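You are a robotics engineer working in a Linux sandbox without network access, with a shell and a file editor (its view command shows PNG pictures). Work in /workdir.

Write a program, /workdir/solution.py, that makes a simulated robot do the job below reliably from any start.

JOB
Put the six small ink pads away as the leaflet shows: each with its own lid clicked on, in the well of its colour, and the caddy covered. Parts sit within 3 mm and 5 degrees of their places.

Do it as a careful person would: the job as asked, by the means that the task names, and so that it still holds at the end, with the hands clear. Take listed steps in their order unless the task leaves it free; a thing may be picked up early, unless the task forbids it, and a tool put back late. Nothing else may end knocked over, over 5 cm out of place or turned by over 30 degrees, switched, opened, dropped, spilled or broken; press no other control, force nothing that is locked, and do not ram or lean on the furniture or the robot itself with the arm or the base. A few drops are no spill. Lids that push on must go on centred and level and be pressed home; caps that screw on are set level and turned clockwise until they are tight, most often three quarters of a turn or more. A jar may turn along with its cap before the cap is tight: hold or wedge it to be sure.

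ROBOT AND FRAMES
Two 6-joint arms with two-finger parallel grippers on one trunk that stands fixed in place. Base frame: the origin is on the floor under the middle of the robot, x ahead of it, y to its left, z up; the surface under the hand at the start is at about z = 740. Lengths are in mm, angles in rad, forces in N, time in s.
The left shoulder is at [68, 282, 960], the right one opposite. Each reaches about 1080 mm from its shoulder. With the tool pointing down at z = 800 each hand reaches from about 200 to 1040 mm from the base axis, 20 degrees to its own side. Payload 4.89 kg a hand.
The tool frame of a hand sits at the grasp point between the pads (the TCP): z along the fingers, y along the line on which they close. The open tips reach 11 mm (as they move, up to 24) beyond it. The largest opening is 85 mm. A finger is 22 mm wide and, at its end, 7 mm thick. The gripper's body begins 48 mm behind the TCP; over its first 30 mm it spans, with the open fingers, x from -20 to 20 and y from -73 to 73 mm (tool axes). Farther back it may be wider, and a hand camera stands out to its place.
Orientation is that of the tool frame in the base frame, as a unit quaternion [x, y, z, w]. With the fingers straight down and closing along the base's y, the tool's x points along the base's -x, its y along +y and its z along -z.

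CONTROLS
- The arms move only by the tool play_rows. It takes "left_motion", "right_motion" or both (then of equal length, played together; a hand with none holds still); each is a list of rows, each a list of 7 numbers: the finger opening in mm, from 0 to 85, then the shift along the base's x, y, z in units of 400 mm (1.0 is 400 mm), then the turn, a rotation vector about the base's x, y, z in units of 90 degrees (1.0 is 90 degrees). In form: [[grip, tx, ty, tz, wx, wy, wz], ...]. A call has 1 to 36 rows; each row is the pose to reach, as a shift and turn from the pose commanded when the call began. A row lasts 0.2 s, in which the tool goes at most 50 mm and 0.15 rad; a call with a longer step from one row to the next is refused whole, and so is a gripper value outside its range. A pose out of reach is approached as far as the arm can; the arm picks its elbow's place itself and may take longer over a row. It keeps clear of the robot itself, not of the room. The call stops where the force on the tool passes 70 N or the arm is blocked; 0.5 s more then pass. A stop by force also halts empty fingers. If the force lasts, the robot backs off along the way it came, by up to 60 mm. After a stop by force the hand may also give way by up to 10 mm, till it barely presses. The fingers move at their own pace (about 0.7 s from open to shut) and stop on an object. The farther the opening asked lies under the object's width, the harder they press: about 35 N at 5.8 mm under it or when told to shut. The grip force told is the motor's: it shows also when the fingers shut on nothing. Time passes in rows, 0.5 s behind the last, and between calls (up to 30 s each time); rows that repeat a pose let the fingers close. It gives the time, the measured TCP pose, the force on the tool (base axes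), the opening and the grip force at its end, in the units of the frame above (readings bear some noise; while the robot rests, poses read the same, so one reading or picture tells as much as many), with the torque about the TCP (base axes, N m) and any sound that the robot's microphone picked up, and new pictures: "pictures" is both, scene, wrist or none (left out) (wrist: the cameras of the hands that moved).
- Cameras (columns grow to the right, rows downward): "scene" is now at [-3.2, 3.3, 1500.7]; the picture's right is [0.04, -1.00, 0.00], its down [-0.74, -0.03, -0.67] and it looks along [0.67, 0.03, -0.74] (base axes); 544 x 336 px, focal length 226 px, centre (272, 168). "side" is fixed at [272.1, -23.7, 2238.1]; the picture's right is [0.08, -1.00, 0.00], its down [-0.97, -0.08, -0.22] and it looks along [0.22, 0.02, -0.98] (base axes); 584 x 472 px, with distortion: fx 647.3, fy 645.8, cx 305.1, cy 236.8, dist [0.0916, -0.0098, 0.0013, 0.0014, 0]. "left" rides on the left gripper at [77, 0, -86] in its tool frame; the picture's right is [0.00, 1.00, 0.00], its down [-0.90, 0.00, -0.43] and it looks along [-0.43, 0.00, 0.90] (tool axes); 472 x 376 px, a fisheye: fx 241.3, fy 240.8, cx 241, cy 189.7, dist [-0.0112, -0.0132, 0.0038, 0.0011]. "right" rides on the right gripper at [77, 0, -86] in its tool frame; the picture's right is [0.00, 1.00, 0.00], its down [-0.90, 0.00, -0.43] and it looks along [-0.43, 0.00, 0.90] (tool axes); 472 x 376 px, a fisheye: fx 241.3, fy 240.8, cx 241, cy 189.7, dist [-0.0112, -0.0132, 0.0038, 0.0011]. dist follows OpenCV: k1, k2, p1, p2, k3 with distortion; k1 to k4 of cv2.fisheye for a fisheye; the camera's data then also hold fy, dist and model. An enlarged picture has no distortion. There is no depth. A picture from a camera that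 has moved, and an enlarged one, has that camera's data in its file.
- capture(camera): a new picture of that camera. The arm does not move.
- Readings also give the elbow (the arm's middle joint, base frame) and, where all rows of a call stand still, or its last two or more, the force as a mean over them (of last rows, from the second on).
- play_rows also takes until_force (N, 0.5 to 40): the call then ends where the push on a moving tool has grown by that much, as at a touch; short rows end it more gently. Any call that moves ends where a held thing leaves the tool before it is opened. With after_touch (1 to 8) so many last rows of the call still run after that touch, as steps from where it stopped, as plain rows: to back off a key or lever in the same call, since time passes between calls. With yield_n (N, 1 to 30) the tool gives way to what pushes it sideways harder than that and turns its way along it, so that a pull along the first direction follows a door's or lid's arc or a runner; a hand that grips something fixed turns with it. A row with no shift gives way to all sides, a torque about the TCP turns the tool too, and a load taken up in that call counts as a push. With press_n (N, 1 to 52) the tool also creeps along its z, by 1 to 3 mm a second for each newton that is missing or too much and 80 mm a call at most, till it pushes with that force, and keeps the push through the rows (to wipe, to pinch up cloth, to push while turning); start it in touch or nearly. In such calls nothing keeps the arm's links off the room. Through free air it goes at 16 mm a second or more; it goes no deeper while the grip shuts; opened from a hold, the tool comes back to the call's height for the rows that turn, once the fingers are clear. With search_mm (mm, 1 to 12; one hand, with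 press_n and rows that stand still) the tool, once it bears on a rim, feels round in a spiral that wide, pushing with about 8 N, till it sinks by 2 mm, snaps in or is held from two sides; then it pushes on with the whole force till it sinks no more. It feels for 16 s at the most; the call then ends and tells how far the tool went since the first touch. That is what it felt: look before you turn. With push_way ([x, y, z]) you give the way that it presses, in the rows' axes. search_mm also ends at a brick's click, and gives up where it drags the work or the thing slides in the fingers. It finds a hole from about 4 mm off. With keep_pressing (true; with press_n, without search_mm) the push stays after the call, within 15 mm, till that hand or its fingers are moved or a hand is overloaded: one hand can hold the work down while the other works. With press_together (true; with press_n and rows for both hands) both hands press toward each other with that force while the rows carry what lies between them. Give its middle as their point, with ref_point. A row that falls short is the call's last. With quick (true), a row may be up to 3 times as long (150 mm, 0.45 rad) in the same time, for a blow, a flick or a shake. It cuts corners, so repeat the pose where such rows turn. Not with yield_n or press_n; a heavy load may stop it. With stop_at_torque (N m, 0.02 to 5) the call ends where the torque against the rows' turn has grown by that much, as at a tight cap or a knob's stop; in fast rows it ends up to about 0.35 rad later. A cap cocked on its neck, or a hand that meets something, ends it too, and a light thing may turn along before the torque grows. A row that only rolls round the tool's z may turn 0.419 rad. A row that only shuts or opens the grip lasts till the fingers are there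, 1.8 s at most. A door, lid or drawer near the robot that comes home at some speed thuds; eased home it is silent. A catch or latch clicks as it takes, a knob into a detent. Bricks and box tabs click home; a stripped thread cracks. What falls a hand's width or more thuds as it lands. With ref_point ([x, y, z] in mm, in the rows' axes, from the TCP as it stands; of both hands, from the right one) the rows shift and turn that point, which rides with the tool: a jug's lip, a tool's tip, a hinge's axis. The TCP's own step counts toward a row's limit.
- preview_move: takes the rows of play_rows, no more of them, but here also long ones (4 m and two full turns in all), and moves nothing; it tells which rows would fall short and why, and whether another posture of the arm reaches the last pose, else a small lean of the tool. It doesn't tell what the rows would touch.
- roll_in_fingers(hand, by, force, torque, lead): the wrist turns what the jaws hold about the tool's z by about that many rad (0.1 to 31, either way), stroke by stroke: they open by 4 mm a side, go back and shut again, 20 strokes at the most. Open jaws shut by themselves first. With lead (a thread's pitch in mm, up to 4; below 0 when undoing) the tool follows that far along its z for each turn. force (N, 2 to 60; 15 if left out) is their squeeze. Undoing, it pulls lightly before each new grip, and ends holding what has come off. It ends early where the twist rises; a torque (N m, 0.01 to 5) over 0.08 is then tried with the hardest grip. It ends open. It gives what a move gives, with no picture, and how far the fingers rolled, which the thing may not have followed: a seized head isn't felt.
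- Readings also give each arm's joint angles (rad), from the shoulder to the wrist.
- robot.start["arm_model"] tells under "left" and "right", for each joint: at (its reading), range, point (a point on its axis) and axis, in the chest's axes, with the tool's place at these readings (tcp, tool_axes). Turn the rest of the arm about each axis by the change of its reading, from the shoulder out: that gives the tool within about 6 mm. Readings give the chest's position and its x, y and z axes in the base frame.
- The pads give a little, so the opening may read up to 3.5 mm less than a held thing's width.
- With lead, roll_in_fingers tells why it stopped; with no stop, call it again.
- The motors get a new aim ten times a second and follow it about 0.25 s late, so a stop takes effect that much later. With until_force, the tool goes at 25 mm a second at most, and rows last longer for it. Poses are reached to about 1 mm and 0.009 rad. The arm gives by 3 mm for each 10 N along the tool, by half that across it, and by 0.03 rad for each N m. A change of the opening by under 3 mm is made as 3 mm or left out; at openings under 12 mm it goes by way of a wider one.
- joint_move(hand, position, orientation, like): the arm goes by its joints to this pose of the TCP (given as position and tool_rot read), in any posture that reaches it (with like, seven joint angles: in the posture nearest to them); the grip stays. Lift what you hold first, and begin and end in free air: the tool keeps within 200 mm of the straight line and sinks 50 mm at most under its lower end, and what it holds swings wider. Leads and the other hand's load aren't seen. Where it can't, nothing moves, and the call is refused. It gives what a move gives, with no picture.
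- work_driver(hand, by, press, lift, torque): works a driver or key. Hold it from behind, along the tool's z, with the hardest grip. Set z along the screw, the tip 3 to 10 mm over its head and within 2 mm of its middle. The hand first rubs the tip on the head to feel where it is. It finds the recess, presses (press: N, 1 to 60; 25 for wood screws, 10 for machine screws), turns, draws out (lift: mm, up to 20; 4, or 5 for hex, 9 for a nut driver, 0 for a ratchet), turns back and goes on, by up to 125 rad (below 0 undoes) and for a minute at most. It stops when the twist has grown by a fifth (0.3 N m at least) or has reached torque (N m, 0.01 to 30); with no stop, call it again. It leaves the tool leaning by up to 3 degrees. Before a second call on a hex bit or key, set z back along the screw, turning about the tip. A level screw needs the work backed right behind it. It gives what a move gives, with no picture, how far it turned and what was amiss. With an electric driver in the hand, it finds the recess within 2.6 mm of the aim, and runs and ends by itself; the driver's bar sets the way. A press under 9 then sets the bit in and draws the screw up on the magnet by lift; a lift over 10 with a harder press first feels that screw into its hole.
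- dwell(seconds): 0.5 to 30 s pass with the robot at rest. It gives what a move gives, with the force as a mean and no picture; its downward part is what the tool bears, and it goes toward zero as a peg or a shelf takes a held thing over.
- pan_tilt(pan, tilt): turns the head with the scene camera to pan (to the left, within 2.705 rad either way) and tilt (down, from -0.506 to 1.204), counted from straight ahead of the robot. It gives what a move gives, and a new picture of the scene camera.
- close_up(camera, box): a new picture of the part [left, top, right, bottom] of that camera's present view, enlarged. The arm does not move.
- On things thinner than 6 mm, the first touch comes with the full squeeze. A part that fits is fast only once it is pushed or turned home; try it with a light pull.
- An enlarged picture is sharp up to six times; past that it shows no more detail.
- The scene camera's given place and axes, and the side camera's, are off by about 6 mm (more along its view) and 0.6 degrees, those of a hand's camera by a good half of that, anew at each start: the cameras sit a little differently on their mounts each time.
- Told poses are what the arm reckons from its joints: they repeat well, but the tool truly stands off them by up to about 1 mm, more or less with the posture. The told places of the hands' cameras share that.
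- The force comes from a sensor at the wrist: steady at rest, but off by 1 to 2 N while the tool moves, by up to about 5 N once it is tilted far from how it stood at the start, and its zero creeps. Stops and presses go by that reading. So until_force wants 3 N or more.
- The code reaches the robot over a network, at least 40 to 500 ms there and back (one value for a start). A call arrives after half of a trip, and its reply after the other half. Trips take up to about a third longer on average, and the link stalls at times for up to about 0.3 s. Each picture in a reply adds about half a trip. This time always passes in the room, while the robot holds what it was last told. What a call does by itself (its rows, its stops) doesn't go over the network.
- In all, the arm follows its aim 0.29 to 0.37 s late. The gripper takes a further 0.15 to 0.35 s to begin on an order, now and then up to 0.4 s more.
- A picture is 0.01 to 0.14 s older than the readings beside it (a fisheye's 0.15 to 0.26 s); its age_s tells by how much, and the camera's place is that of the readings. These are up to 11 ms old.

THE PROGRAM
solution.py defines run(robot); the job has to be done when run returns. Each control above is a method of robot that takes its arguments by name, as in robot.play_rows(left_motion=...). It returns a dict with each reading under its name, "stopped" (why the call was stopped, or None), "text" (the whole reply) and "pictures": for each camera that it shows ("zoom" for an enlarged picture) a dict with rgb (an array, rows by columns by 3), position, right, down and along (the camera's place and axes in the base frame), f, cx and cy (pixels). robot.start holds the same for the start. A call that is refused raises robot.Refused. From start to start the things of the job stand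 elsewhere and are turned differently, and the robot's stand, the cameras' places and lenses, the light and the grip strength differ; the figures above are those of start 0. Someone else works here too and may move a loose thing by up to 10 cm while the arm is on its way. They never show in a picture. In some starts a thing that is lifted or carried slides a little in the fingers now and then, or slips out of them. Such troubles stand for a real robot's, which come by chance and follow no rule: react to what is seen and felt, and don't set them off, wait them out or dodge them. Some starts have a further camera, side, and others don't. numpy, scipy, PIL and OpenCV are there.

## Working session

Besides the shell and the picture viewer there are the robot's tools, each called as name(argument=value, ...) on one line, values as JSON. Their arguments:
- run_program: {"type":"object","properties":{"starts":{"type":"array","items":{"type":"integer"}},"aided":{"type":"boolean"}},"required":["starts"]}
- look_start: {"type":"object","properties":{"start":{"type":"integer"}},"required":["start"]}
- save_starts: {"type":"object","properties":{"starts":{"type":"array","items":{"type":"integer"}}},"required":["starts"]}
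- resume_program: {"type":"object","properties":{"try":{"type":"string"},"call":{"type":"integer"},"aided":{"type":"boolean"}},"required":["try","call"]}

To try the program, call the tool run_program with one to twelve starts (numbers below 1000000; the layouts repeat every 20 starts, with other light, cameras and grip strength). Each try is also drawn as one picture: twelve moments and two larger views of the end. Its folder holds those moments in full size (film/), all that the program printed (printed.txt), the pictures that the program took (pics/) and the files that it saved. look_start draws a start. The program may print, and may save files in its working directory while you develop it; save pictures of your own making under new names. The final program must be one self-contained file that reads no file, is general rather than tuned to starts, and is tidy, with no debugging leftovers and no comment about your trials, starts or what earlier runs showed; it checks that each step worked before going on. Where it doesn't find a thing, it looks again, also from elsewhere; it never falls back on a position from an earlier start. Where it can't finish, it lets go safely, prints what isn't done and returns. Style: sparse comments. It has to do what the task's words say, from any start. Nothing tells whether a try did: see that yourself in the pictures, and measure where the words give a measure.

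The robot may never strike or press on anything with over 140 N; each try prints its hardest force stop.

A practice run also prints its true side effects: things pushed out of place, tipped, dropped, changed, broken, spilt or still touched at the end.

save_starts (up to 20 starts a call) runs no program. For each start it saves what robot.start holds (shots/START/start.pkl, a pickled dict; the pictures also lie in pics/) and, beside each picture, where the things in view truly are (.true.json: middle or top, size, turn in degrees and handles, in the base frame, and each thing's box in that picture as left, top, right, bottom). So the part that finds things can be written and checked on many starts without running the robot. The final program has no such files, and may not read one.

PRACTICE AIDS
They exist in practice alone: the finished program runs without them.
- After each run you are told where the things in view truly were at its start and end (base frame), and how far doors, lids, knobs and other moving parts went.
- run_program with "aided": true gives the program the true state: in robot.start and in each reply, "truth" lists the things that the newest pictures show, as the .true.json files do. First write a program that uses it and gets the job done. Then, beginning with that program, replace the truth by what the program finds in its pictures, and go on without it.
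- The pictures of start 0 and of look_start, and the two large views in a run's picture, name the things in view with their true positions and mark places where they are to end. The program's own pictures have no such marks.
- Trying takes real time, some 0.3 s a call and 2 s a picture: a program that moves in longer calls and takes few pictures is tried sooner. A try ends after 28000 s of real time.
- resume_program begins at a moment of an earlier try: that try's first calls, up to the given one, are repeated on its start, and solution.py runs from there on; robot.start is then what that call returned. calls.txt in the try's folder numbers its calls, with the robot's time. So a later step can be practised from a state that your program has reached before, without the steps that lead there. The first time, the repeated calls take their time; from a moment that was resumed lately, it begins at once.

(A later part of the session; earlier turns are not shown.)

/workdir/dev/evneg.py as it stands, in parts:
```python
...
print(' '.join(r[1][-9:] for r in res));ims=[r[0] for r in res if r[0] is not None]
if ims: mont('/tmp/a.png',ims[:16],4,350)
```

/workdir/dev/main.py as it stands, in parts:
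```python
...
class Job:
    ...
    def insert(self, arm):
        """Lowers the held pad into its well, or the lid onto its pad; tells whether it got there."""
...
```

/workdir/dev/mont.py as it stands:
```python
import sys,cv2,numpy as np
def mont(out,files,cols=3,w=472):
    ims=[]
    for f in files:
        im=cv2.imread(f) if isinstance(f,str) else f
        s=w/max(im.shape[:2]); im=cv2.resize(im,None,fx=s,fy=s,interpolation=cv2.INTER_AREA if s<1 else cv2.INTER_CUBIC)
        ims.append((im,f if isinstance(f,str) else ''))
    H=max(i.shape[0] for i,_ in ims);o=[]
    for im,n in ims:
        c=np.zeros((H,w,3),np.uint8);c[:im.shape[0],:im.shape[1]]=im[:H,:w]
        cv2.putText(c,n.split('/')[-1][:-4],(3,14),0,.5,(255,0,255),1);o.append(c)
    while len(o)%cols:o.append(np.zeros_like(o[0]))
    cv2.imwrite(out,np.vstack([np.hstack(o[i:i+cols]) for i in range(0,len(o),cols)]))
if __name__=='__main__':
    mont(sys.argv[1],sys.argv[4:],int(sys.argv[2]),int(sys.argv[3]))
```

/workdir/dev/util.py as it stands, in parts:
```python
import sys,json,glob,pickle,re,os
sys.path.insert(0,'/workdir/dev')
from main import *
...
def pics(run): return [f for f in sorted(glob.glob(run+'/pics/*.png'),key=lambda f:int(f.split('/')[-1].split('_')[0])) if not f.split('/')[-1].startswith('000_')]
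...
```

run_program(starts=[101,102,103,104,105,106,107,108,109,110])

```text
start 101: the program ran to its end; ended at 461 s after 292 calls; force stops 0; side effects: none; picture: runs/034_start101/film.png
truly, at the start (base frame, mm): ink caddy middle [870.0, 0.0, 768.0], turned -90.0 degrees; small ink pad middle [772.0, 246.0, 759.0], turned -18.0 degrees; small ink pad middle [896.0, 210.0, 759.0], turned 43.0 degrees; small ink pad middle [970.0, 329.0, 759.0], turned -115.0 degrees; small ink pad middle [833.0, 200.0, 759.0], turned -96.0 degrees; small ink pad middle [820.0, 366.0, 759.0], turned 100.0 degrees; small ink pad middle [608.0, 123.0, 751.0], turned 166.0 degrees; caddy cover middle [880.0, -275.0, 764.0], turned -90.0 degrees; small ink lid middle [572.0, -7.0, 746.0], turned 18.0 degrees; small ink lid middle [705.0, 389.0, 754.0], turned 71.0 degrees; small ink lid middle [646.0, -225.0, 754.0], turned -102.0 degrees; small ink lid middle [629.0, -331.0, 751.0], turned 133.0 degrees; small ink lid middle [755.0, -308.0, 754.0], turned 136.0 degrees; small ink lid middle [695.0, -155.0, 754.0], turned 95.0 degrees; brown project board middle [810.0, 0.0, 744.0], turned -90.0 degrees
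truly, at the end (base frame, mm): ink caddy middle [869.0, -5.0, 768.0], turned -90.0 degrees; small ink pad middle [901.0, 59.0, 765.0], turned -18.0 degrees; small ink pad middle [901.0, -5.0, 765.0], turned 43.0 degrees; small ink pad middle [901.0, -69.0, 765.0], turned -154.0 degrees; small ink pad middle [836.0, 59.0, 765.0], turned -96.0 degrees; small ink pad middle [835.0, -5.0, 765.0], turned 109.0 degrees; small ink pad middle [835.0, -69.0, 765.0], turned 160.0 degrees; caddy cover middle [869.0, -5.0, 799.0], turned -90.0 degrees; small ink lid middle [901.0, 59.0, 775.0], turned 18.0 degrees; small ink lid middle [901.0, -5.0, 775.0], turned 70.0 degrees; small ink lid middle [901.0, -69.0, 775.0], turned -102.0 degrees; small ink lid middle [836.0, 59.0, 775.0], turned 134.0 degrees; small ink lid middle [835.0, -5.0, 775.0], turned 135.0 degrees; small ink lid middle [835.0, -69.0, 775.0], turned 95.0 degrees; folded teal t-shirt middle [745.0, -582.0, 771.0], turned -89.0 degrees; folded teal t-shirt middle [748.0, -578.0, 750.0], turned -91.0 degrees
All pads are put away and the caddy is covered.

start 102: the program ran to its end; ended at 504 s after 307 calls; force stops 0; side effects: none; picture: runs/034_start102/film.png
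truly, at the start (base frame, mm): ink caddy middle [770.0, 0.0, 768.0], turned -90.0 degrees; small ink pad middle [716.0, 437.0, 757.0], turned -178.0 degrees; small ink pad middle [710.0, 233.0, 759.0], turned 66.0 degrees; small ink pad middle [807.0, 377.0, 759.0], turned -25.0 degrees; small ink pad middle [736.0, 165.0, 759.0], turned -95.0 degrees; small ink pad middle [765.0, 310.0, 759.0], turned 155.0 degrees; small ink pad middle [558.0, 334.0, 759.0], turned 68.0 degrees; caddy cover middle [780.0, -275.0, 764.0], turned -90.0 degrees; small ink lid middle [531.0, -34.0, 752.0], turned 1.0 degrees; small ink lid middle [531.0, -155.0, 751.0], turned 82.0 degrees; small ink lid middle [571.0, -396.0, 754.0], turned 173.0 degrees; small ink lid middle [438.0, -213.0, 746.0], turned -9.0 degrees; small ink lid middle [642.0, -411.0, 754.0], turned 157.0 degrees; small ink lid middle [586.0, -294.0, 754.0], turned 103.0 degrees; brown project board middle [710.0, 0.0, 744.0], turned -90.0 degrees; folded teal t-shirt middle [645.0, -582.0, 771.0], turned -89.0 degrees
truly, at the end (base frame, mm): ink caddy middle [770.0, -5.0, 768.0], turned -90.0 degrees; small ink pad middle [803.0, 59.0, 765.0], turned -53.0 degrees; small ink pad middle [804.0, -5.0, 765.0], turned 66.0 degrees; small ink pad middle [804.0, -69.0, 765.0], turned -61.0 degrees; small ink pad middle [737.0, 58.0, 765.0], turned -65.0 degrees; small ink pad middle [737.0, -6.0, 765.0], turned 154.0 degrees; small ink pad middle [738.0, -69.0, 765.0], turned 28.0 degrees; caddy cover middle [771.0, -6.0, 799.0], turned -90.0 degrees; small ink lid middle [803.0, 59.0, 775.0], turned 0.0 degrees; small ink lid middle [804.0, -5.0, 775.0], turned 95.0 degrees; small ink lid middle [804.0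, -69.0, 775.0], turned 174.0 degrees; small ink lid middle [737.0, 58.0, 775.0], turned -8.0 degrees; small ink lid middle [737.0, -6.0, 775.0], turned 155.0 degrees; small ink lid middle [738.0, -69.0, 775.0], turned 103.0 degrees; folded teal t-shirt middle [645.0, -582.0, 771.0], turned -89.0 degrees; folded teal t-shirt middle [648.0, -578.0, 750.0], turned -91.0 degrees
All pads are put away and the caddy is covered.

start 103: the program ran to its end; ended at 441 s after 287 calls; force stops 0; side effects: none; picture: runs/034_start103/film.png
truly, at the start (base frame, mm): ink caddy middle [822.0, 0.0, 768.0], turned -90.0 degrees; small ink pad middle [835.0, 422.0, 759.0], turned -174.0 degrees; small ink pad middle [727.0, 173.0, 759.0], turned -54.0 degrees; small ink pad middle [930.0, 312.0, 759.0], turned 72.0 degrees; small ink pad middle [806.0, 174.0, 759.0], turned 125.0 degrees; small ink pad middle [783.0, 247.0, 759.0], turned 10.0 degrees; small ink pad middle [599.0, 325.0, 759.0], turned 64.0 degrees; caddy cover middle [832.0, -275.0, 764.0], turned -90.0 degrees; small ink lid middle [589.0, -332.0, 753.0], turned 85.0 degrees; small ink lid middle [621.0, 158.0, 754.0], turned -168.0 degrees; small ink lid middle [581.0, -149.0, 751.0], turned 6.0 degrees; small ink lid middle [554.0, -83.0, 746.0], turned 85.0 degrees; small ink lid middle [671.0, -253.0, 754.0], turned -135.0 degrees; small ink lid middle [531.0, 128.0, 746.0], turned -137.0 degrees; brown project board middle [761.0, -1.0, 744.0], turned -90.0 degrees
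truly, at the end (base frame, mm): ink caddy middle [821.0, -7.0, 768.0], turned -90.0 degrees; small ink pad middle [853.0, 57.0, 765.0], turned -139.0 degrees; small ink pad middle [853.0, -7.0, 765.0], turned -54.0 degrees; small ink pad middle [853.0, -71.0, 765.0], turned 36.0 degrees; small ink pad middle [787.0, 57.0, 765.0], turned 175.0 degrees; small ink pad middle [787.0, -7.0, 765.0], turned 11.0 degrees; small ink pad middle [787.0, -70.0, 765.0], turned 21.0 degrees; caddy cover middle [822.0, -7.0, 799.0], turned -90.0 degrees; small ink lid middle [853.0, 57.0, 775.0], turned 79.0 degrees; small ink lid middle [853.0, -7.0, 775.0], turned -168.0 degrees; small ink lid middle [853.0, -71.0, 775.0], turned 133.0 degrees; small ink lid middle [787.0, 57.0, 775.0], turned 94.0 degrees; small ink lid middle [787.0, -7.0, 775.0], turned -135.0 degrees; small ink lid middle [787.0, -70.0, 775.0], turned -167.0 degrees; folded teal t-shirt middle [695.0, -582.0, 771.0], turned -89.0 degrees; folded teal t-shirt middle [698.0, -578.0, 750.0], turned -91.0 degrees
yellow lid: slipped out of the fingers
All pads are put away and the caddy is covered.

start 104: the program ran to its end; ended at 514 s after 319 calls; force stops 0; side effects: none; picture: runs/034_start104/film.png
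truly, at the start (base frame, mm): ink caddy middle [820.0, -50.0, 768.0], turned -90.0 degrees; small ink pad middle [881.0, 209.0, 759.0], turned 139.0 degrees; small ink pad middle [809.0, 144.0, 759.0], turned 32.0 degrees; small ink pad middle [810.0, 387.0, 757.0], turned 30.0 degrees; small ink pad middle [738.0, 159.0, 759.0], turned -170.0 degrees; small ink pad middle [747.0, 387.0, 758.0], turned -82.0 degrees; small ink pad middle [616.0, 154.0, 759.0], turned 176.0 degrees; caddy cover middle [793.0, -308.0, 764.0], turned 83.0 degrees; small ink lid middle [545.0, -360.0, 746.0], turned -133.0 degrees; small ink lid middle [583.0, -94.0, 752.0], turned 53.0 degrees; small ink lid middle [632.0, -18.0, 754.0], turned -78.0 degrees; small ink lid middle [647.0, 84.0, 754.0], turned 120.0 degrees; small ink lid middle [650.0, -410.0, 754.0], turned -90.0 degrees; small ink lid middle [597.0, -276.0, 754.0], turned 75.0 degrees; folded teal t-shirt middle [696.0, -632.0, 771.0], turned -89.0 degrees; folded teal t-shirt middle [699.0, -628.0, 750.0], turned -91.0 degrees
truly, at the end (base frame, mm): ink caddy middle [820.0, -55.0, 768.0], turned -90.0 degrees; small ink pad middle [853.0, 10.0, 765.0], turned 174.0 degrees; small ink pad middle [852.0, -55.0, 765.0], turned 32.0 degrees; small ink pad middle [852.0, -118.0, 765.0], turned 79.0 degrees; small ink pad middle [786.0, 10.0, 765.0], turned -170.0 degrees; small ink pad middle [786.0, -54.0, 765.0], turned 8.0 degrees; small ink pad middle [787.0, -118.0, 765.0], turned 136.0 degrees; caddy cover middle [820.0, -56.0, 799.0], turned 90.0 degrees; small ink lid middle [853.0, 10.0, 775.0], turned -131.0 degrees; small ink lid middle [852.0, -55.0, 775.0], turned 51.0 degrees; small ink lid middle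 [852.0, -118.0, 775.0], turned -78.0 degrees; small ink lid middle [786.0, 10.0, 775.0], turned 120.0 degrees; small ink lid middle [786.0, -54.0, 775.0], turned -90.0 degrees; small ink lid middle [787.0, -118.0, 775.0], turned 78.0 degrees; folded teal t-shirt middle [696.0, -632.0, 771.0], turned -89.0 degrees; folded teal t-shirt middle [699.0, -628.0, 750.0], turned -91.0 degrees
All pads are put away and the caddy is covered.

start 105: the program ran to its end; ended at 531 s after 323 calls; force stops 0; side effects: none; picture: runs/034_start105/film.png
truly, at the start (base frame, mm): ink caddy middle [823.0, 96.0, 768.0], turned -90.0 degrees; small ink pad middle [749.0, 373.0, 759.0], turned -7.0 degrees; small ink pad middle [797.0, 274.0, 759.0], turned -97.0 degrees; small ink pad middle [871.0, 532.0, 758.0], turned 131.0 degrees; small ink pad middle [875.0, 276.0, 759.0], turned -90.0 degrees; small ink pad middle [754.0, 489.0, 759.0], turned -19.0 degrees; small ink pad middle [587.0, 444.0, 757.0], turned 85.0 degrees; caddy cover middle [831.0, -179.0, 764.0], turned -90.0 degrees; small ink lid middle [560.0, -243.0, 746.0], turned 118.0 degrees; small ink lid middle [623.0, 291.0, 754.0], turned -114.0 degrees; small ink lid middle [671.0, 98.0, 754.0], turned 74.0 degrees; small ink lid middle [579.0, -97.0, 751.0], turned 56.0 degrees; small ink lid middle [569.0, -18.0, 746.0], turned -92.0 degrees; small ink lid middle [670.0, -148.0, 754.0], turned -106.0 degrees; brown project board middle [763.0, 97.0, 744.0], turned -90.0 degrees
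truly, at the end (base frame, mm): ink caddy middle [823.0, 91.0, 768.0], turned -90.0 degrees; small ink pad middle [855.0, 155.0, 765.0], turned 94.0 degrees; small ink pad middle [856.0, 90.0, 765.0], turned -88.0 degrees; small ink pad middle [854.0, 27.0, 765.0], turned -146.0 degrees; small ink pad middle [789.0, 156.0, 765.0], turned -56.0 degrees; small ink pad middle [790.0, 91.0, 765.0], turned -9.0 degrees; small ink pad middle [789.0, 28.0, 765.0], turned 79.0 degrees; caddy cover middle [823.0, 90.0, 799.0], turned -90.0 degrees; small ink lid middle [855.0, 155.0, 775.0], turned 118.0 degrees; small ink lid middle [856.0, 90.0, 775.0], turned -114.0 degrees; small ink lid middle [854.0, 27.0, 775.0], turned 77.0 degrees; small ink lid middle [789.0, 156.0, 775.0], turned 55.0 degrees; small ink lid middle [790.0, 91.0, 775.0], turned -92.0 degrees; small ink lid middle [789.0, 28.0, 775.0], turned -103.0 degrees; folded teal t-shirt middle [695.0, -482.0, 771.0], turned -89.0 degrees; folded teal t-shirt middle [698.0, -478.0, 750.0], turned -91.0 degrees
All pads are put away and the caddy is covered.

start 106: the program ran to its end; ended at 565 s after 362 calls; force stops 0; side effects: none; picture: runs/034_start106/film.png
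truly, at the start (base frame, mm): ink caddy middle [689.0, 72.0, 768.0], turned -89.0 degrees; small ink pad middle [666.0, 343.0, 759.0], turned 31.0 degrees; small ink pad middle [639.0, 279.0, 759.0], turned -81.0 degrees; small ink pad middle [686.0, 412.0, 759.0], turned 141.0 degrees; small ink pad middle [711.0, 255.0, 759.0], turned 86.0 degrees; small ink pad middle [822.0, 312.0, 759.0], turned 45.0 degrees; small ink pad middle [574.0, 372.0, 759.0], turned -179.0 degrees; caddy cover middle [730.0, -225.0, 764.0], turned -90.0 degrees; small ink lid middle [608.0, -355.0, 754.0], turned -21.0 degrees; small ink lid middle [529.0, 48.0, 754.0], turned -83.0 degrees; small ink lid middle [365.0, 24.0, 746.0], turned -171.0 degrees; small ink lid middle [548.0, -217.0, 754.0], turned -138.0 degrees; small ink lid middle [414.0, -231.0, 746.0], turned -31.0 degrees; small ink lid middle [503.0, 205.0, 754.0], turned 108.0 degrees; brown project board middle [660.0, 50.0, 744.0], turned -90.0 degrees
truly, at the end (base frame, mm): ink caddy middle [689.0, 65.0, 768.0], turned -89.0 degrees; small ink pad middle [720.0, 130.0, 765.0], turned 70.0 degrees; small ink pad middle [721.0, 66.0, 765.0], turned -147.0 degrees; small ink pad middle [722.0, 2.0, 765.0], turned 100.0 degrees; small ink pad middle [656.0, 129.0, 765.0], turned 91.0 degrees; small ink pad middle [655.0, 65.0, 765.0], turned 45.0 degrees; small ink pad middle [657.0, 0.0, 765.0], turned -120.0 degrees; caddy cover middle [690.0, 65.0, 799.0], turned -89.0 degrees; small ink lid middle [720.0, 130.0, 775.0], turned -24.0 degrees; small ink lid middle [721.0, 66.0, 775.0], turned -82.0 degrees; small ink lid middle [722.0, 2.0, 775.0], turned -172.0 degrees; small ink lid middle [656.0,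 129.0, 775.0], turned -136.0 degrees; small ink lid middle [655.0, 65.0, 775.0], turned -28.0 degrees; small ink lid middle [657.0, 0.0, 775.0], turned 105.0 degrees; folded teal t-shirt middle [595.0, -532.0, 771.0], turned -89.0 degrees; folded teal t-shirt middle [598.0, -528.0, 750.0], turned -91.0 degrees
orange pad: slipped out of the fingers
All pads are put away and the caddy is covered.

start 107: the program ran to its end; ended at 555 s after 349 calls; force stops 0; side effects: none; picture: runs/034_start107/film.png
truly, at the start (base frame, mm): ink caddy middle [720.0, 50.0, 768.0], turned -90.0 degrees; small ink pad middle [797.0, 486.0, 758.0], turned 4.0 degrees; small ink pad middle [628.0, 255.0, 759.0], turned 111.0 degrees; small ink pad middle [756.0, 336.0, 759.0], turned 85.0 degrees; small ink pad middle [718.0, 208.0, 759.0], turned 56.0 degrees; small ink pad middle [724.0, 419.0, 759.0], turned -105.0 degrees; small ink pad middle [478.0, 95.0, 756.0], turned 96.0 degrees; caddy cover middle [749.0, -297.0, 764.0], turned -174.0 degrees; small ink lid middle [493.0, -16.0, 754.0], turned -50.0 degrees; small ink lid middle [528.0, 223.0, 754.0], turned -1.0 degrees; small ink lid middle [549.0, -172.0, 754.0], turned -4.0 degrees; small ink lid middle [556.0, 290.0, 754.0], turned 103.0 degrees; small ink lid middle [521.0, -113.0, 754.0], turned 162.0 degrees; small ink lid middle [450.0, -237.0, 746.0], turned 22.0 degrees; brown project board middle [660.0, 50.0, 744.0], turned -90.0 degrees; folded teal t-shirt middle [595.0, -532.0, 771.0], turned -89.0 degrees
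truly, at the end (base frame, mm): ink caddy middle [720.0, 46.0, 768.0], turned -90.0 degrees; small ink pad middle [753.0, 110.0, 765.0], turned 130.0 degrees; small ink pad middle [752.0, 45.0, 765.0], turned 114.0 degrees; small ink pad middle [753.0, -18.0, 765.0], turned 44.0 degrees; small ink pad middle [686.0, 110.0, 765.0], turned 96.0 degrees; small ink pad middle [687.0, 45.0, 765.0], turned -106.0 degrees; small ink pad middle [687.0, -19.0, 765.0], turned 57.0 degrees; caddy cover middle [721.0, 45.0, 799.0], turned -90.0 degrees; small ink lid middle [753.0, 110.0, 775.0], turned -51.0 degrees; small ink lid middle [752.0, 45.0, 775.0], turned -1.0 degrees; small ink lid middle [753.0, -18.0, 775.0], turned -4.0 degrees; small ink lid middle [686.0, 110.0, 775.0], turned 103.0 degrees; small ink lid middle [687.0, 45.0, 775.0], turned 173.0 degrees; small ink lid middle [687.0, -19.0, 775.0], turned 22.0 degrees; folded teal t-shirt middle [595.0, -532.0, 771.0], turned -89.0 degrees; folded teal t-shirt middle [598.0, -528.0, 750.0], turned -91.0 degrees
All pads are put away and the caddy is covered.

start 108: the program ran to its end; ended at 523 s after 321 calls; force stops 0; side effects: none; picture: runs/034_start108/film.png
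truly, at the start (base frame, mm): ink caddy middle [815.0, -39.0, 768.0], turned -91.0 degrees; small ink pad middle [938.0, 337.0, 757.0], turned 61.0 degrees; small ink pad middle [762.0, 118.0, 759.0], turned -119.0 degrees; small ink pad middle [763.0, 398.0, 758.0], turned 93.0 degrees; small ink pad middle [842.0, 125.0, 759.0], turned 163.0 degrees; small ink pad middle [836.0, 390.0, 759.0], turned 178.0 degrees; small ink pad middle [676.0, 203.0, 759.0], turned -73.0 degrees; caddy cover middle [822.0, -314.0, 764.0], turned -91.0 degrees; small ink lid middle [607.0, -265.0, 754.0], turned -89.0 degrees; small ink lid middle [584.0, -171.0, 754.0], turned -75.0 degrees; small ink lid middle [675.0, -438.0, 754.0], turned 110.0 degrees; small ink lid middle [635.0, 98.0, 754.0], turned -163.0 degrees; small ink lid middle [606.0, -400.0, 754.0], turned -114.0 degrees; small ink lid middle [509.0, 48.0, 746.0], turned -160.0 degrees; folded teal t-shirt middle [696.0, -632.0, 771.0], turned -89.0 degrees; folded teal t-shirt middle [699.0, -628.0, 750.0], turned -91.0 degrees
truly, at the end (base frame, mm): ink caddy middle [814.0, -46.0, 768.0], turned -91.0 degrees; small ink pad middle [847.0, 18.0, 765.0], turned 100.0 degrees; small ink pad middle [847.0, -46.0, 765.0], turned -70.0 degrees; small ink pad middle [846.0, -111.0, 765.0], turned -3.0 degrees; small ink pad middle [782.0, 18.0, 765.0], turned -132.0 degrees; small ink pad middle [781.0, -46.0, 765.0], turned 178.0 degrees; small ink pad middle [781.0, -110.0, 765.0], turned -113.0 degrees; caddy cover middle [815.0, -47.0, 799.0], turned -91.0 degrees; small ink lid middle [847.0, 18.0, 775.0], turned -89.0 degrees; small ink lid middle [847.0, -46.0, 775.0], turned -75.0 degrees; small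 ink lid middle [846.0, -111.0, 775.0], turned 110.0 degrees; small ink lid middle [782.0, 18.0, 775.0], turned -161.0 degrees; small ink lid middle [781.0, -46.0, 775.0], turned -114.0 degrees; small ink lid middle [781.0, -110.0, 775.0], turned -156.0 degrees; folded teal t-shirt middle [696.0, -632.0, 771.0], turned -89.0 degrees; folded teal t-shirt middle [699.0, -628.0, 750.0], turned -91.0 degrees
All pads are put away and the caddy is covered.

start 109: the program ran to its end; ended at 710 s after 392 calls; force stops 0; side effects: none; picture: runs/034_start109/film.png
truly, at the start (base frame, mm): ink caddy middle [770.0, 0.0, 768.0], turned -90.0 degrees; small ink pad middle [746.0, 357.0, 759.0], turned -23.0 degrees; small ink pad middle [755.0, 164.0, 759.0], turned 129.0 degrees; small ink pad middle [820.0, 415.0, 759.0], turned 114.0 degrees; small ink pad middle [841.0, 226.0, 759.0], turned 97.0 degrees; small ink pad middle [695.0, 261.0, 759.0], turned 52.0 degrees; small ink pad middle [646.0, 415.0, 759.0], turned -55.0 degrees; caddy cover middle [780.0, -275.0, 764.0], turned -90.0 degrees; small ink lid middle [621.0, -167.0, 754.0], turned -131.0 degrees; small ink lid middle [548.0, -120.0, 754.0], turned 100.0 degrees; small ink lid middle [529.0, -341.0, 751.0], turned 144.0 degrees; small ink lid middle [478.0, 29.0, 746.0], turned 15.0 degrees; small ink lid middle [633.0, -356.0, 754.0], turned 134.0 degrees; small ink lid middle [627.0, 68.0, 754.0], turned 38.0 degrees; brown project board middle [710.0, 0.0, 744.0], turned -90.0 degrees; ink caddy leaflet middle [976.0, 0.0, 873.0], turned -90.0 degrees
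truly, at the end (base frame, mm): ink caddy middle [770.0, -5.0, 768.0], turned -90.0 degrees; small ink pad middle [803.0, 59.0, 765.0], turned 17.0 degrees; small ink pad middle [802.0, -5.0, 765.0], turned 129.0 degrees; small ink pad middle [802.0, -68.0, 765.0], turned 110.0 degrees; small ink pad middle [737.0, 60.0, 765.0], turned -83.0 degrees; small ink pad middle [736.0, -5.0, 765.0], turned 51.0 degrees; small ink pad middle [738.0, -69.0, 765.0], turned -90.0 degrees; caddy cover middle [771.0, -6.0, 799.0], turned -90.0 degrees; small ink lid middle [803.0, 59.0, 775.0], turned -131.0 degrees; small ink lid middle [802.0, -5.0, 775.0], turned 100.0 degrees; small ink lid middle [802.0, -68.0, 775.0], turned 148.0 degrees; small ink lid middle [737.0, 60.0, 775.0], turned 15.0 degrees; small ink lid middle [736.0, -5.0, 775.0], turned 132.0 degrees; small ink lid middle [738.0, -69.0, 775.0], turned 38.0 degrees; folded teal t-shirt middle [645.0, -582.0, 771.0], turned -89.0 degrees; folded teal t-shirt middle [648.0, -578.0, 750.0], turned -91.0 degrees
green pad: slipped out of the fingers
green pad: slipped out of the fingers
cover: slipped out of the fingers
All pads are put away and the caddy is covered.

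start 110: the program ran to its end; ended at 464 s after 308 calls; force stops 0; side effects: none; picture: runs/034_start110/film.png
truly, at the start (base frame, mm): ink caddy middle [877.0, 16.0, 768.0], turned -91.0 degrees; small ink pad middle [923.0, 303.0, 759.0], turned -180.0 degrees; small ink pad middle [920.0, 224.0, 759.0], turned -113.0 degrees; small ink pad middle [777.0, 280.0, 759.0], turned 130.0 degrees; small ink pad middle [840.0, 169.0, 759.0], turned 123.0 degrees; small ink pad middle [843.0, 380.0, 759.0], turned 154.0 degrees; small ink pad middle [675.0, 273.0, 759.0], turned 57.0 degrees; caddy cover middle [910.0, -316.0, 764.0], turned 164.0 degrees; small ink lid middle [666.0, -188.0, 754.0], turned -125.0 degrees; small ink lid middle [551.0, 5.0, 746.0], turned 60.0 degrees; small ink lid middle [589.0, -118.0, 746.0], turned -28.0 degrees; small ink lid middle [576.0, 119.0, 746.0], turned -39.0 degrees; small ink lid middle [731.0, -354.0, 754.0], turned -70.0 degrees; small ink lid middle [733.0, -176.0, 754.0], turned 117.0 degrees; folded teal t-shirt middle [745.0, -582.0, 771.0], turned -89.0 degrees; folded teal t-shirt middle [748.0, -578.0, 750.0], turned -91.0 degrees
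truly, at the end (base frame, mm): ink caddy middle [876.0, 8.0, 768.0], turned -91.0 degrees; small ink pad middle [910.0, 71.0, 765.0], turned -143.0 degrees; small ink pad middle [908.0, 7.0, 765.0], turned -113.0 degrees; small ink pad middle [907.0, -56.0, 765.0], turned 90.0 degrees; small ink pad middle [843.0, 72.0, 765.0], turned -176.0 degrees; small ink pad middle [842.0, 8.0, 765.0], turned 154.0 degrees; small ink pad middle [843.0, -55.0, 765.0], turned 52.0 degrees; caddy cover middle [877.0, 8.0, 799.0], turned 89.0 degrees; small ink lid middle [910.0, 71.0, 775.0], turned -125.0 degrees; small ink lid middle [908.0, 7.0, 775.0], turned 75.0 degrees; small ink lid middle [907.0, -56.0, 775.0], turned -27.0 degrees; small ink lid middle [843.0, 72.0, 775.0], turned -39.0 degrees; small ink lid middle [842.0, 8.0, 775.0], turned -70.0 degrees; small ink lid middle [843.0, -55.0, 775.0], turned 117.0 degrees; folded teal t-shirt middle [745.0, -582.0, 771.0], turned -89.0 degrees; folded teal t-shirt middle [748.0, -578.0, 750.0], turned -91.0 degrees
All pads are put away and the caddy is covered.
```

```bash
cd /workdir; sed -n 1,3p runs/034_start109/calls.txt | cut -c1-300; grep -i -m2 -E "snap|click" runs/034_start109/calls.txt | cut -c1-300; for r in runs/034*; do echo $r snaps $(grep -c -i -E "snap|click" $r/calls.txt) thuds $(grep -c -i "thud" $r/calls.txt); done; cat > /tmp/a.py <<'E'
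import sys,glob;sys.path.insert(0,'/workdir/dev')
from util import *
rows=[[],[]]
for r in sorted(glob.glob('runs/034_*')):
    fs=pics(r)
    # last picture that shows the open caddy enlarged, and the last of all
    k=max(i for i,f in enumerate(fs[:-1]) if 'zoom' in f and i<len(fs)-2)
    for row,f in zip(rows,(fs[k],fs[-1])):
        im=cv2.imread(f);s=min(360/im.shape[1],280/im.shape[0]);im=cv2.resize(im,None,fx=s,fy=s,interpolation=cv2.INTER_AREA)
        c=np.zeros((280,360,3),np.uint8);c[:im.shape[0],:im.shape[1]]=im[:280,:360]
        cv2.putText(c,r[-3:],(5,20),0,.7,(255,0,255),2);row.append(c)
cv2.imwrite('/tmp/a.png',np.vstack([np.hstack(rows[0][:5]),np.hstack(rows[1][:5]),np.hstack(rows[0][5:]),np.hstack(rows[1][5:])]))
E
python3 /tmp/a.py
```

```text
1 3.2 s play_rows
2 6.4 s play_rows
3 6.9 s capture
runs/034_start101 snaps 0 thuds 0
runs/034_start102 snaps 0 thuds 0
runs/034_start103 snaps 0 thuds 0
runs/034_start104 snaps 0 thuds 0
runs/034_start105 snaps 0 thuds 0
runs/034_start106 snaps 0 thuds 0
runs/034_start107 snaps 0 thuds 0
runs/034_start108 snaps 0 thuds 0
runs/034_start109 snaps 0 thuds 0
runs/034_start110 snaps 0 thuds 0
```

View /tmp/a.png

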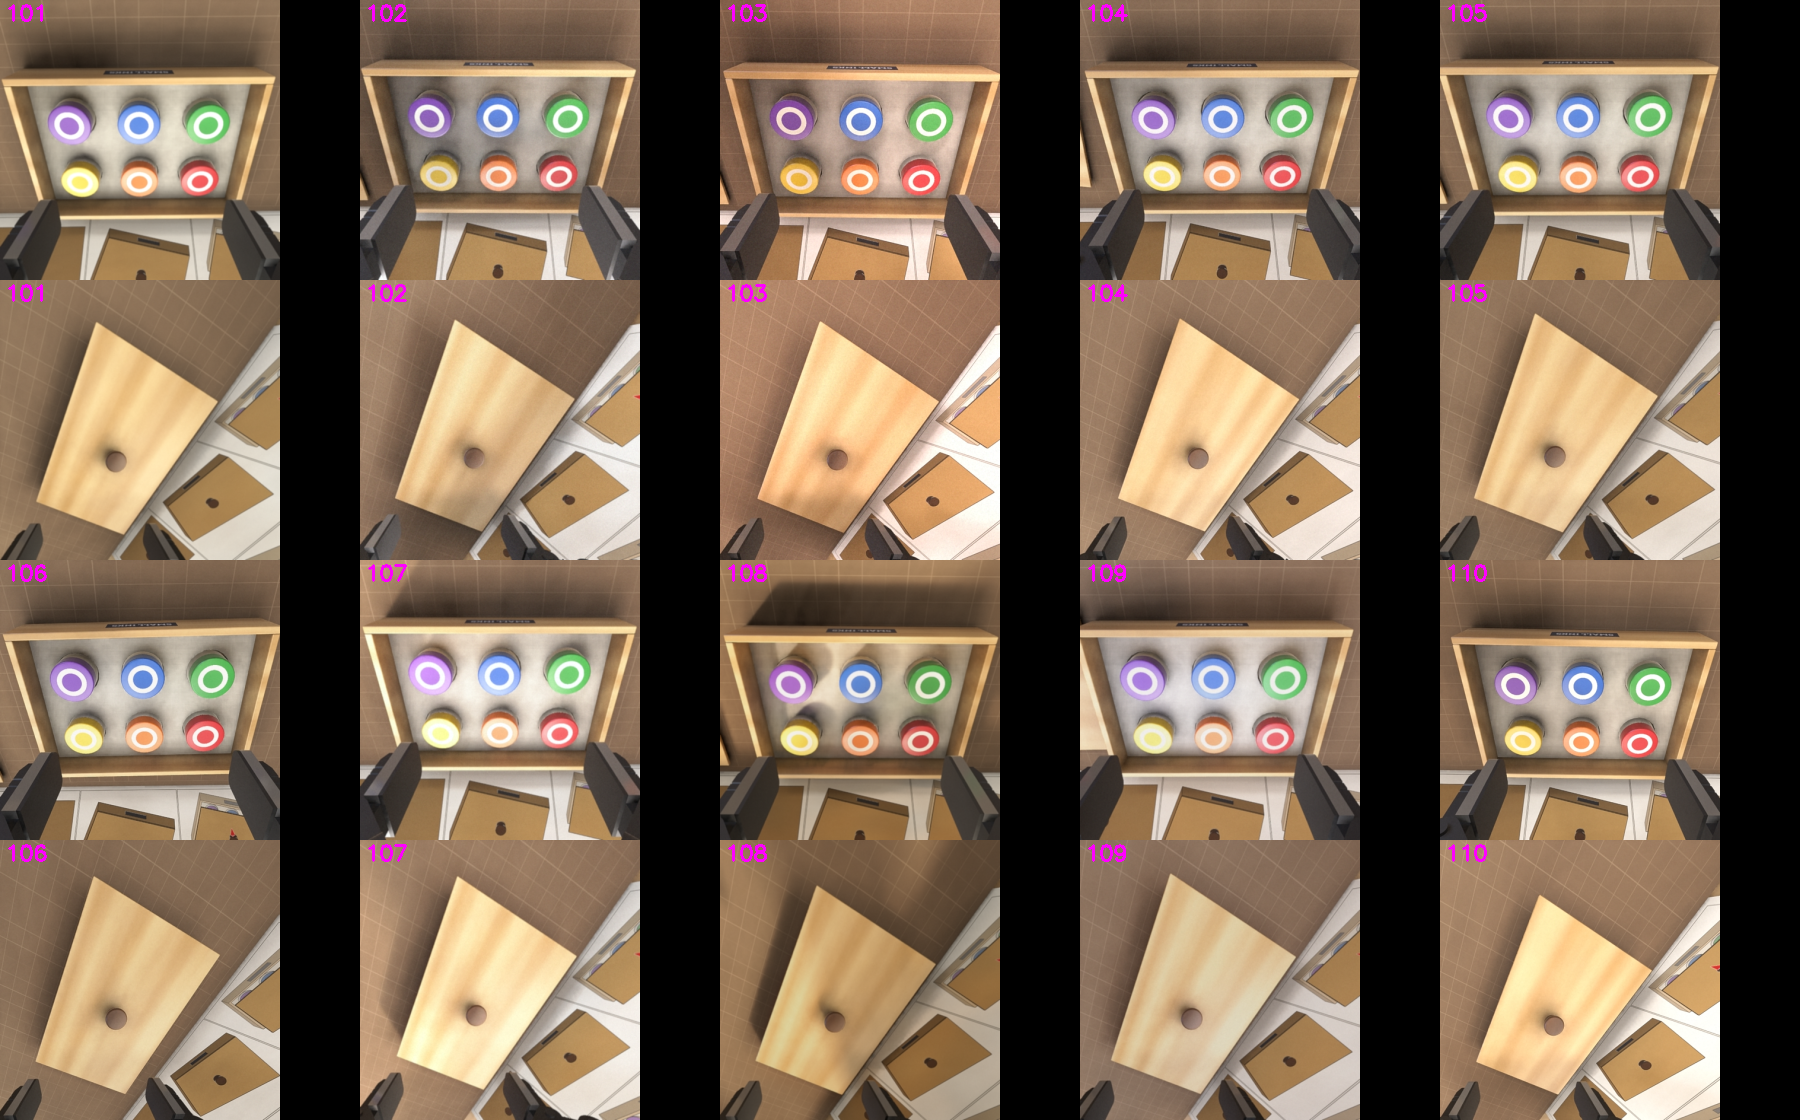

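View /workdir/runs/034_start109/film.png

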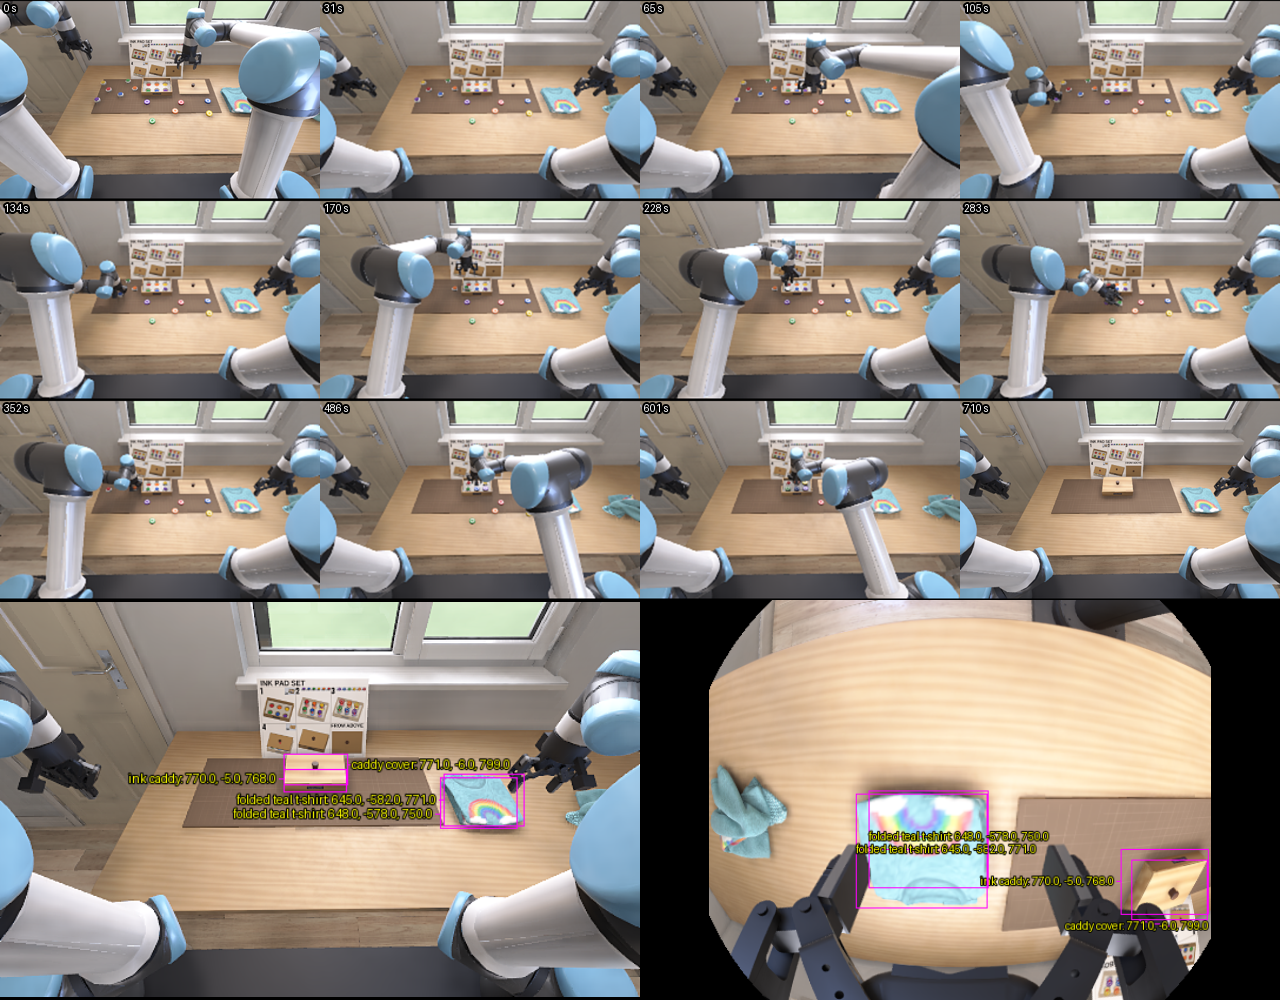

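```bash
cd /workdir; cmp solution.py dev/clean_v11.py && echo same
```

```text
same
```

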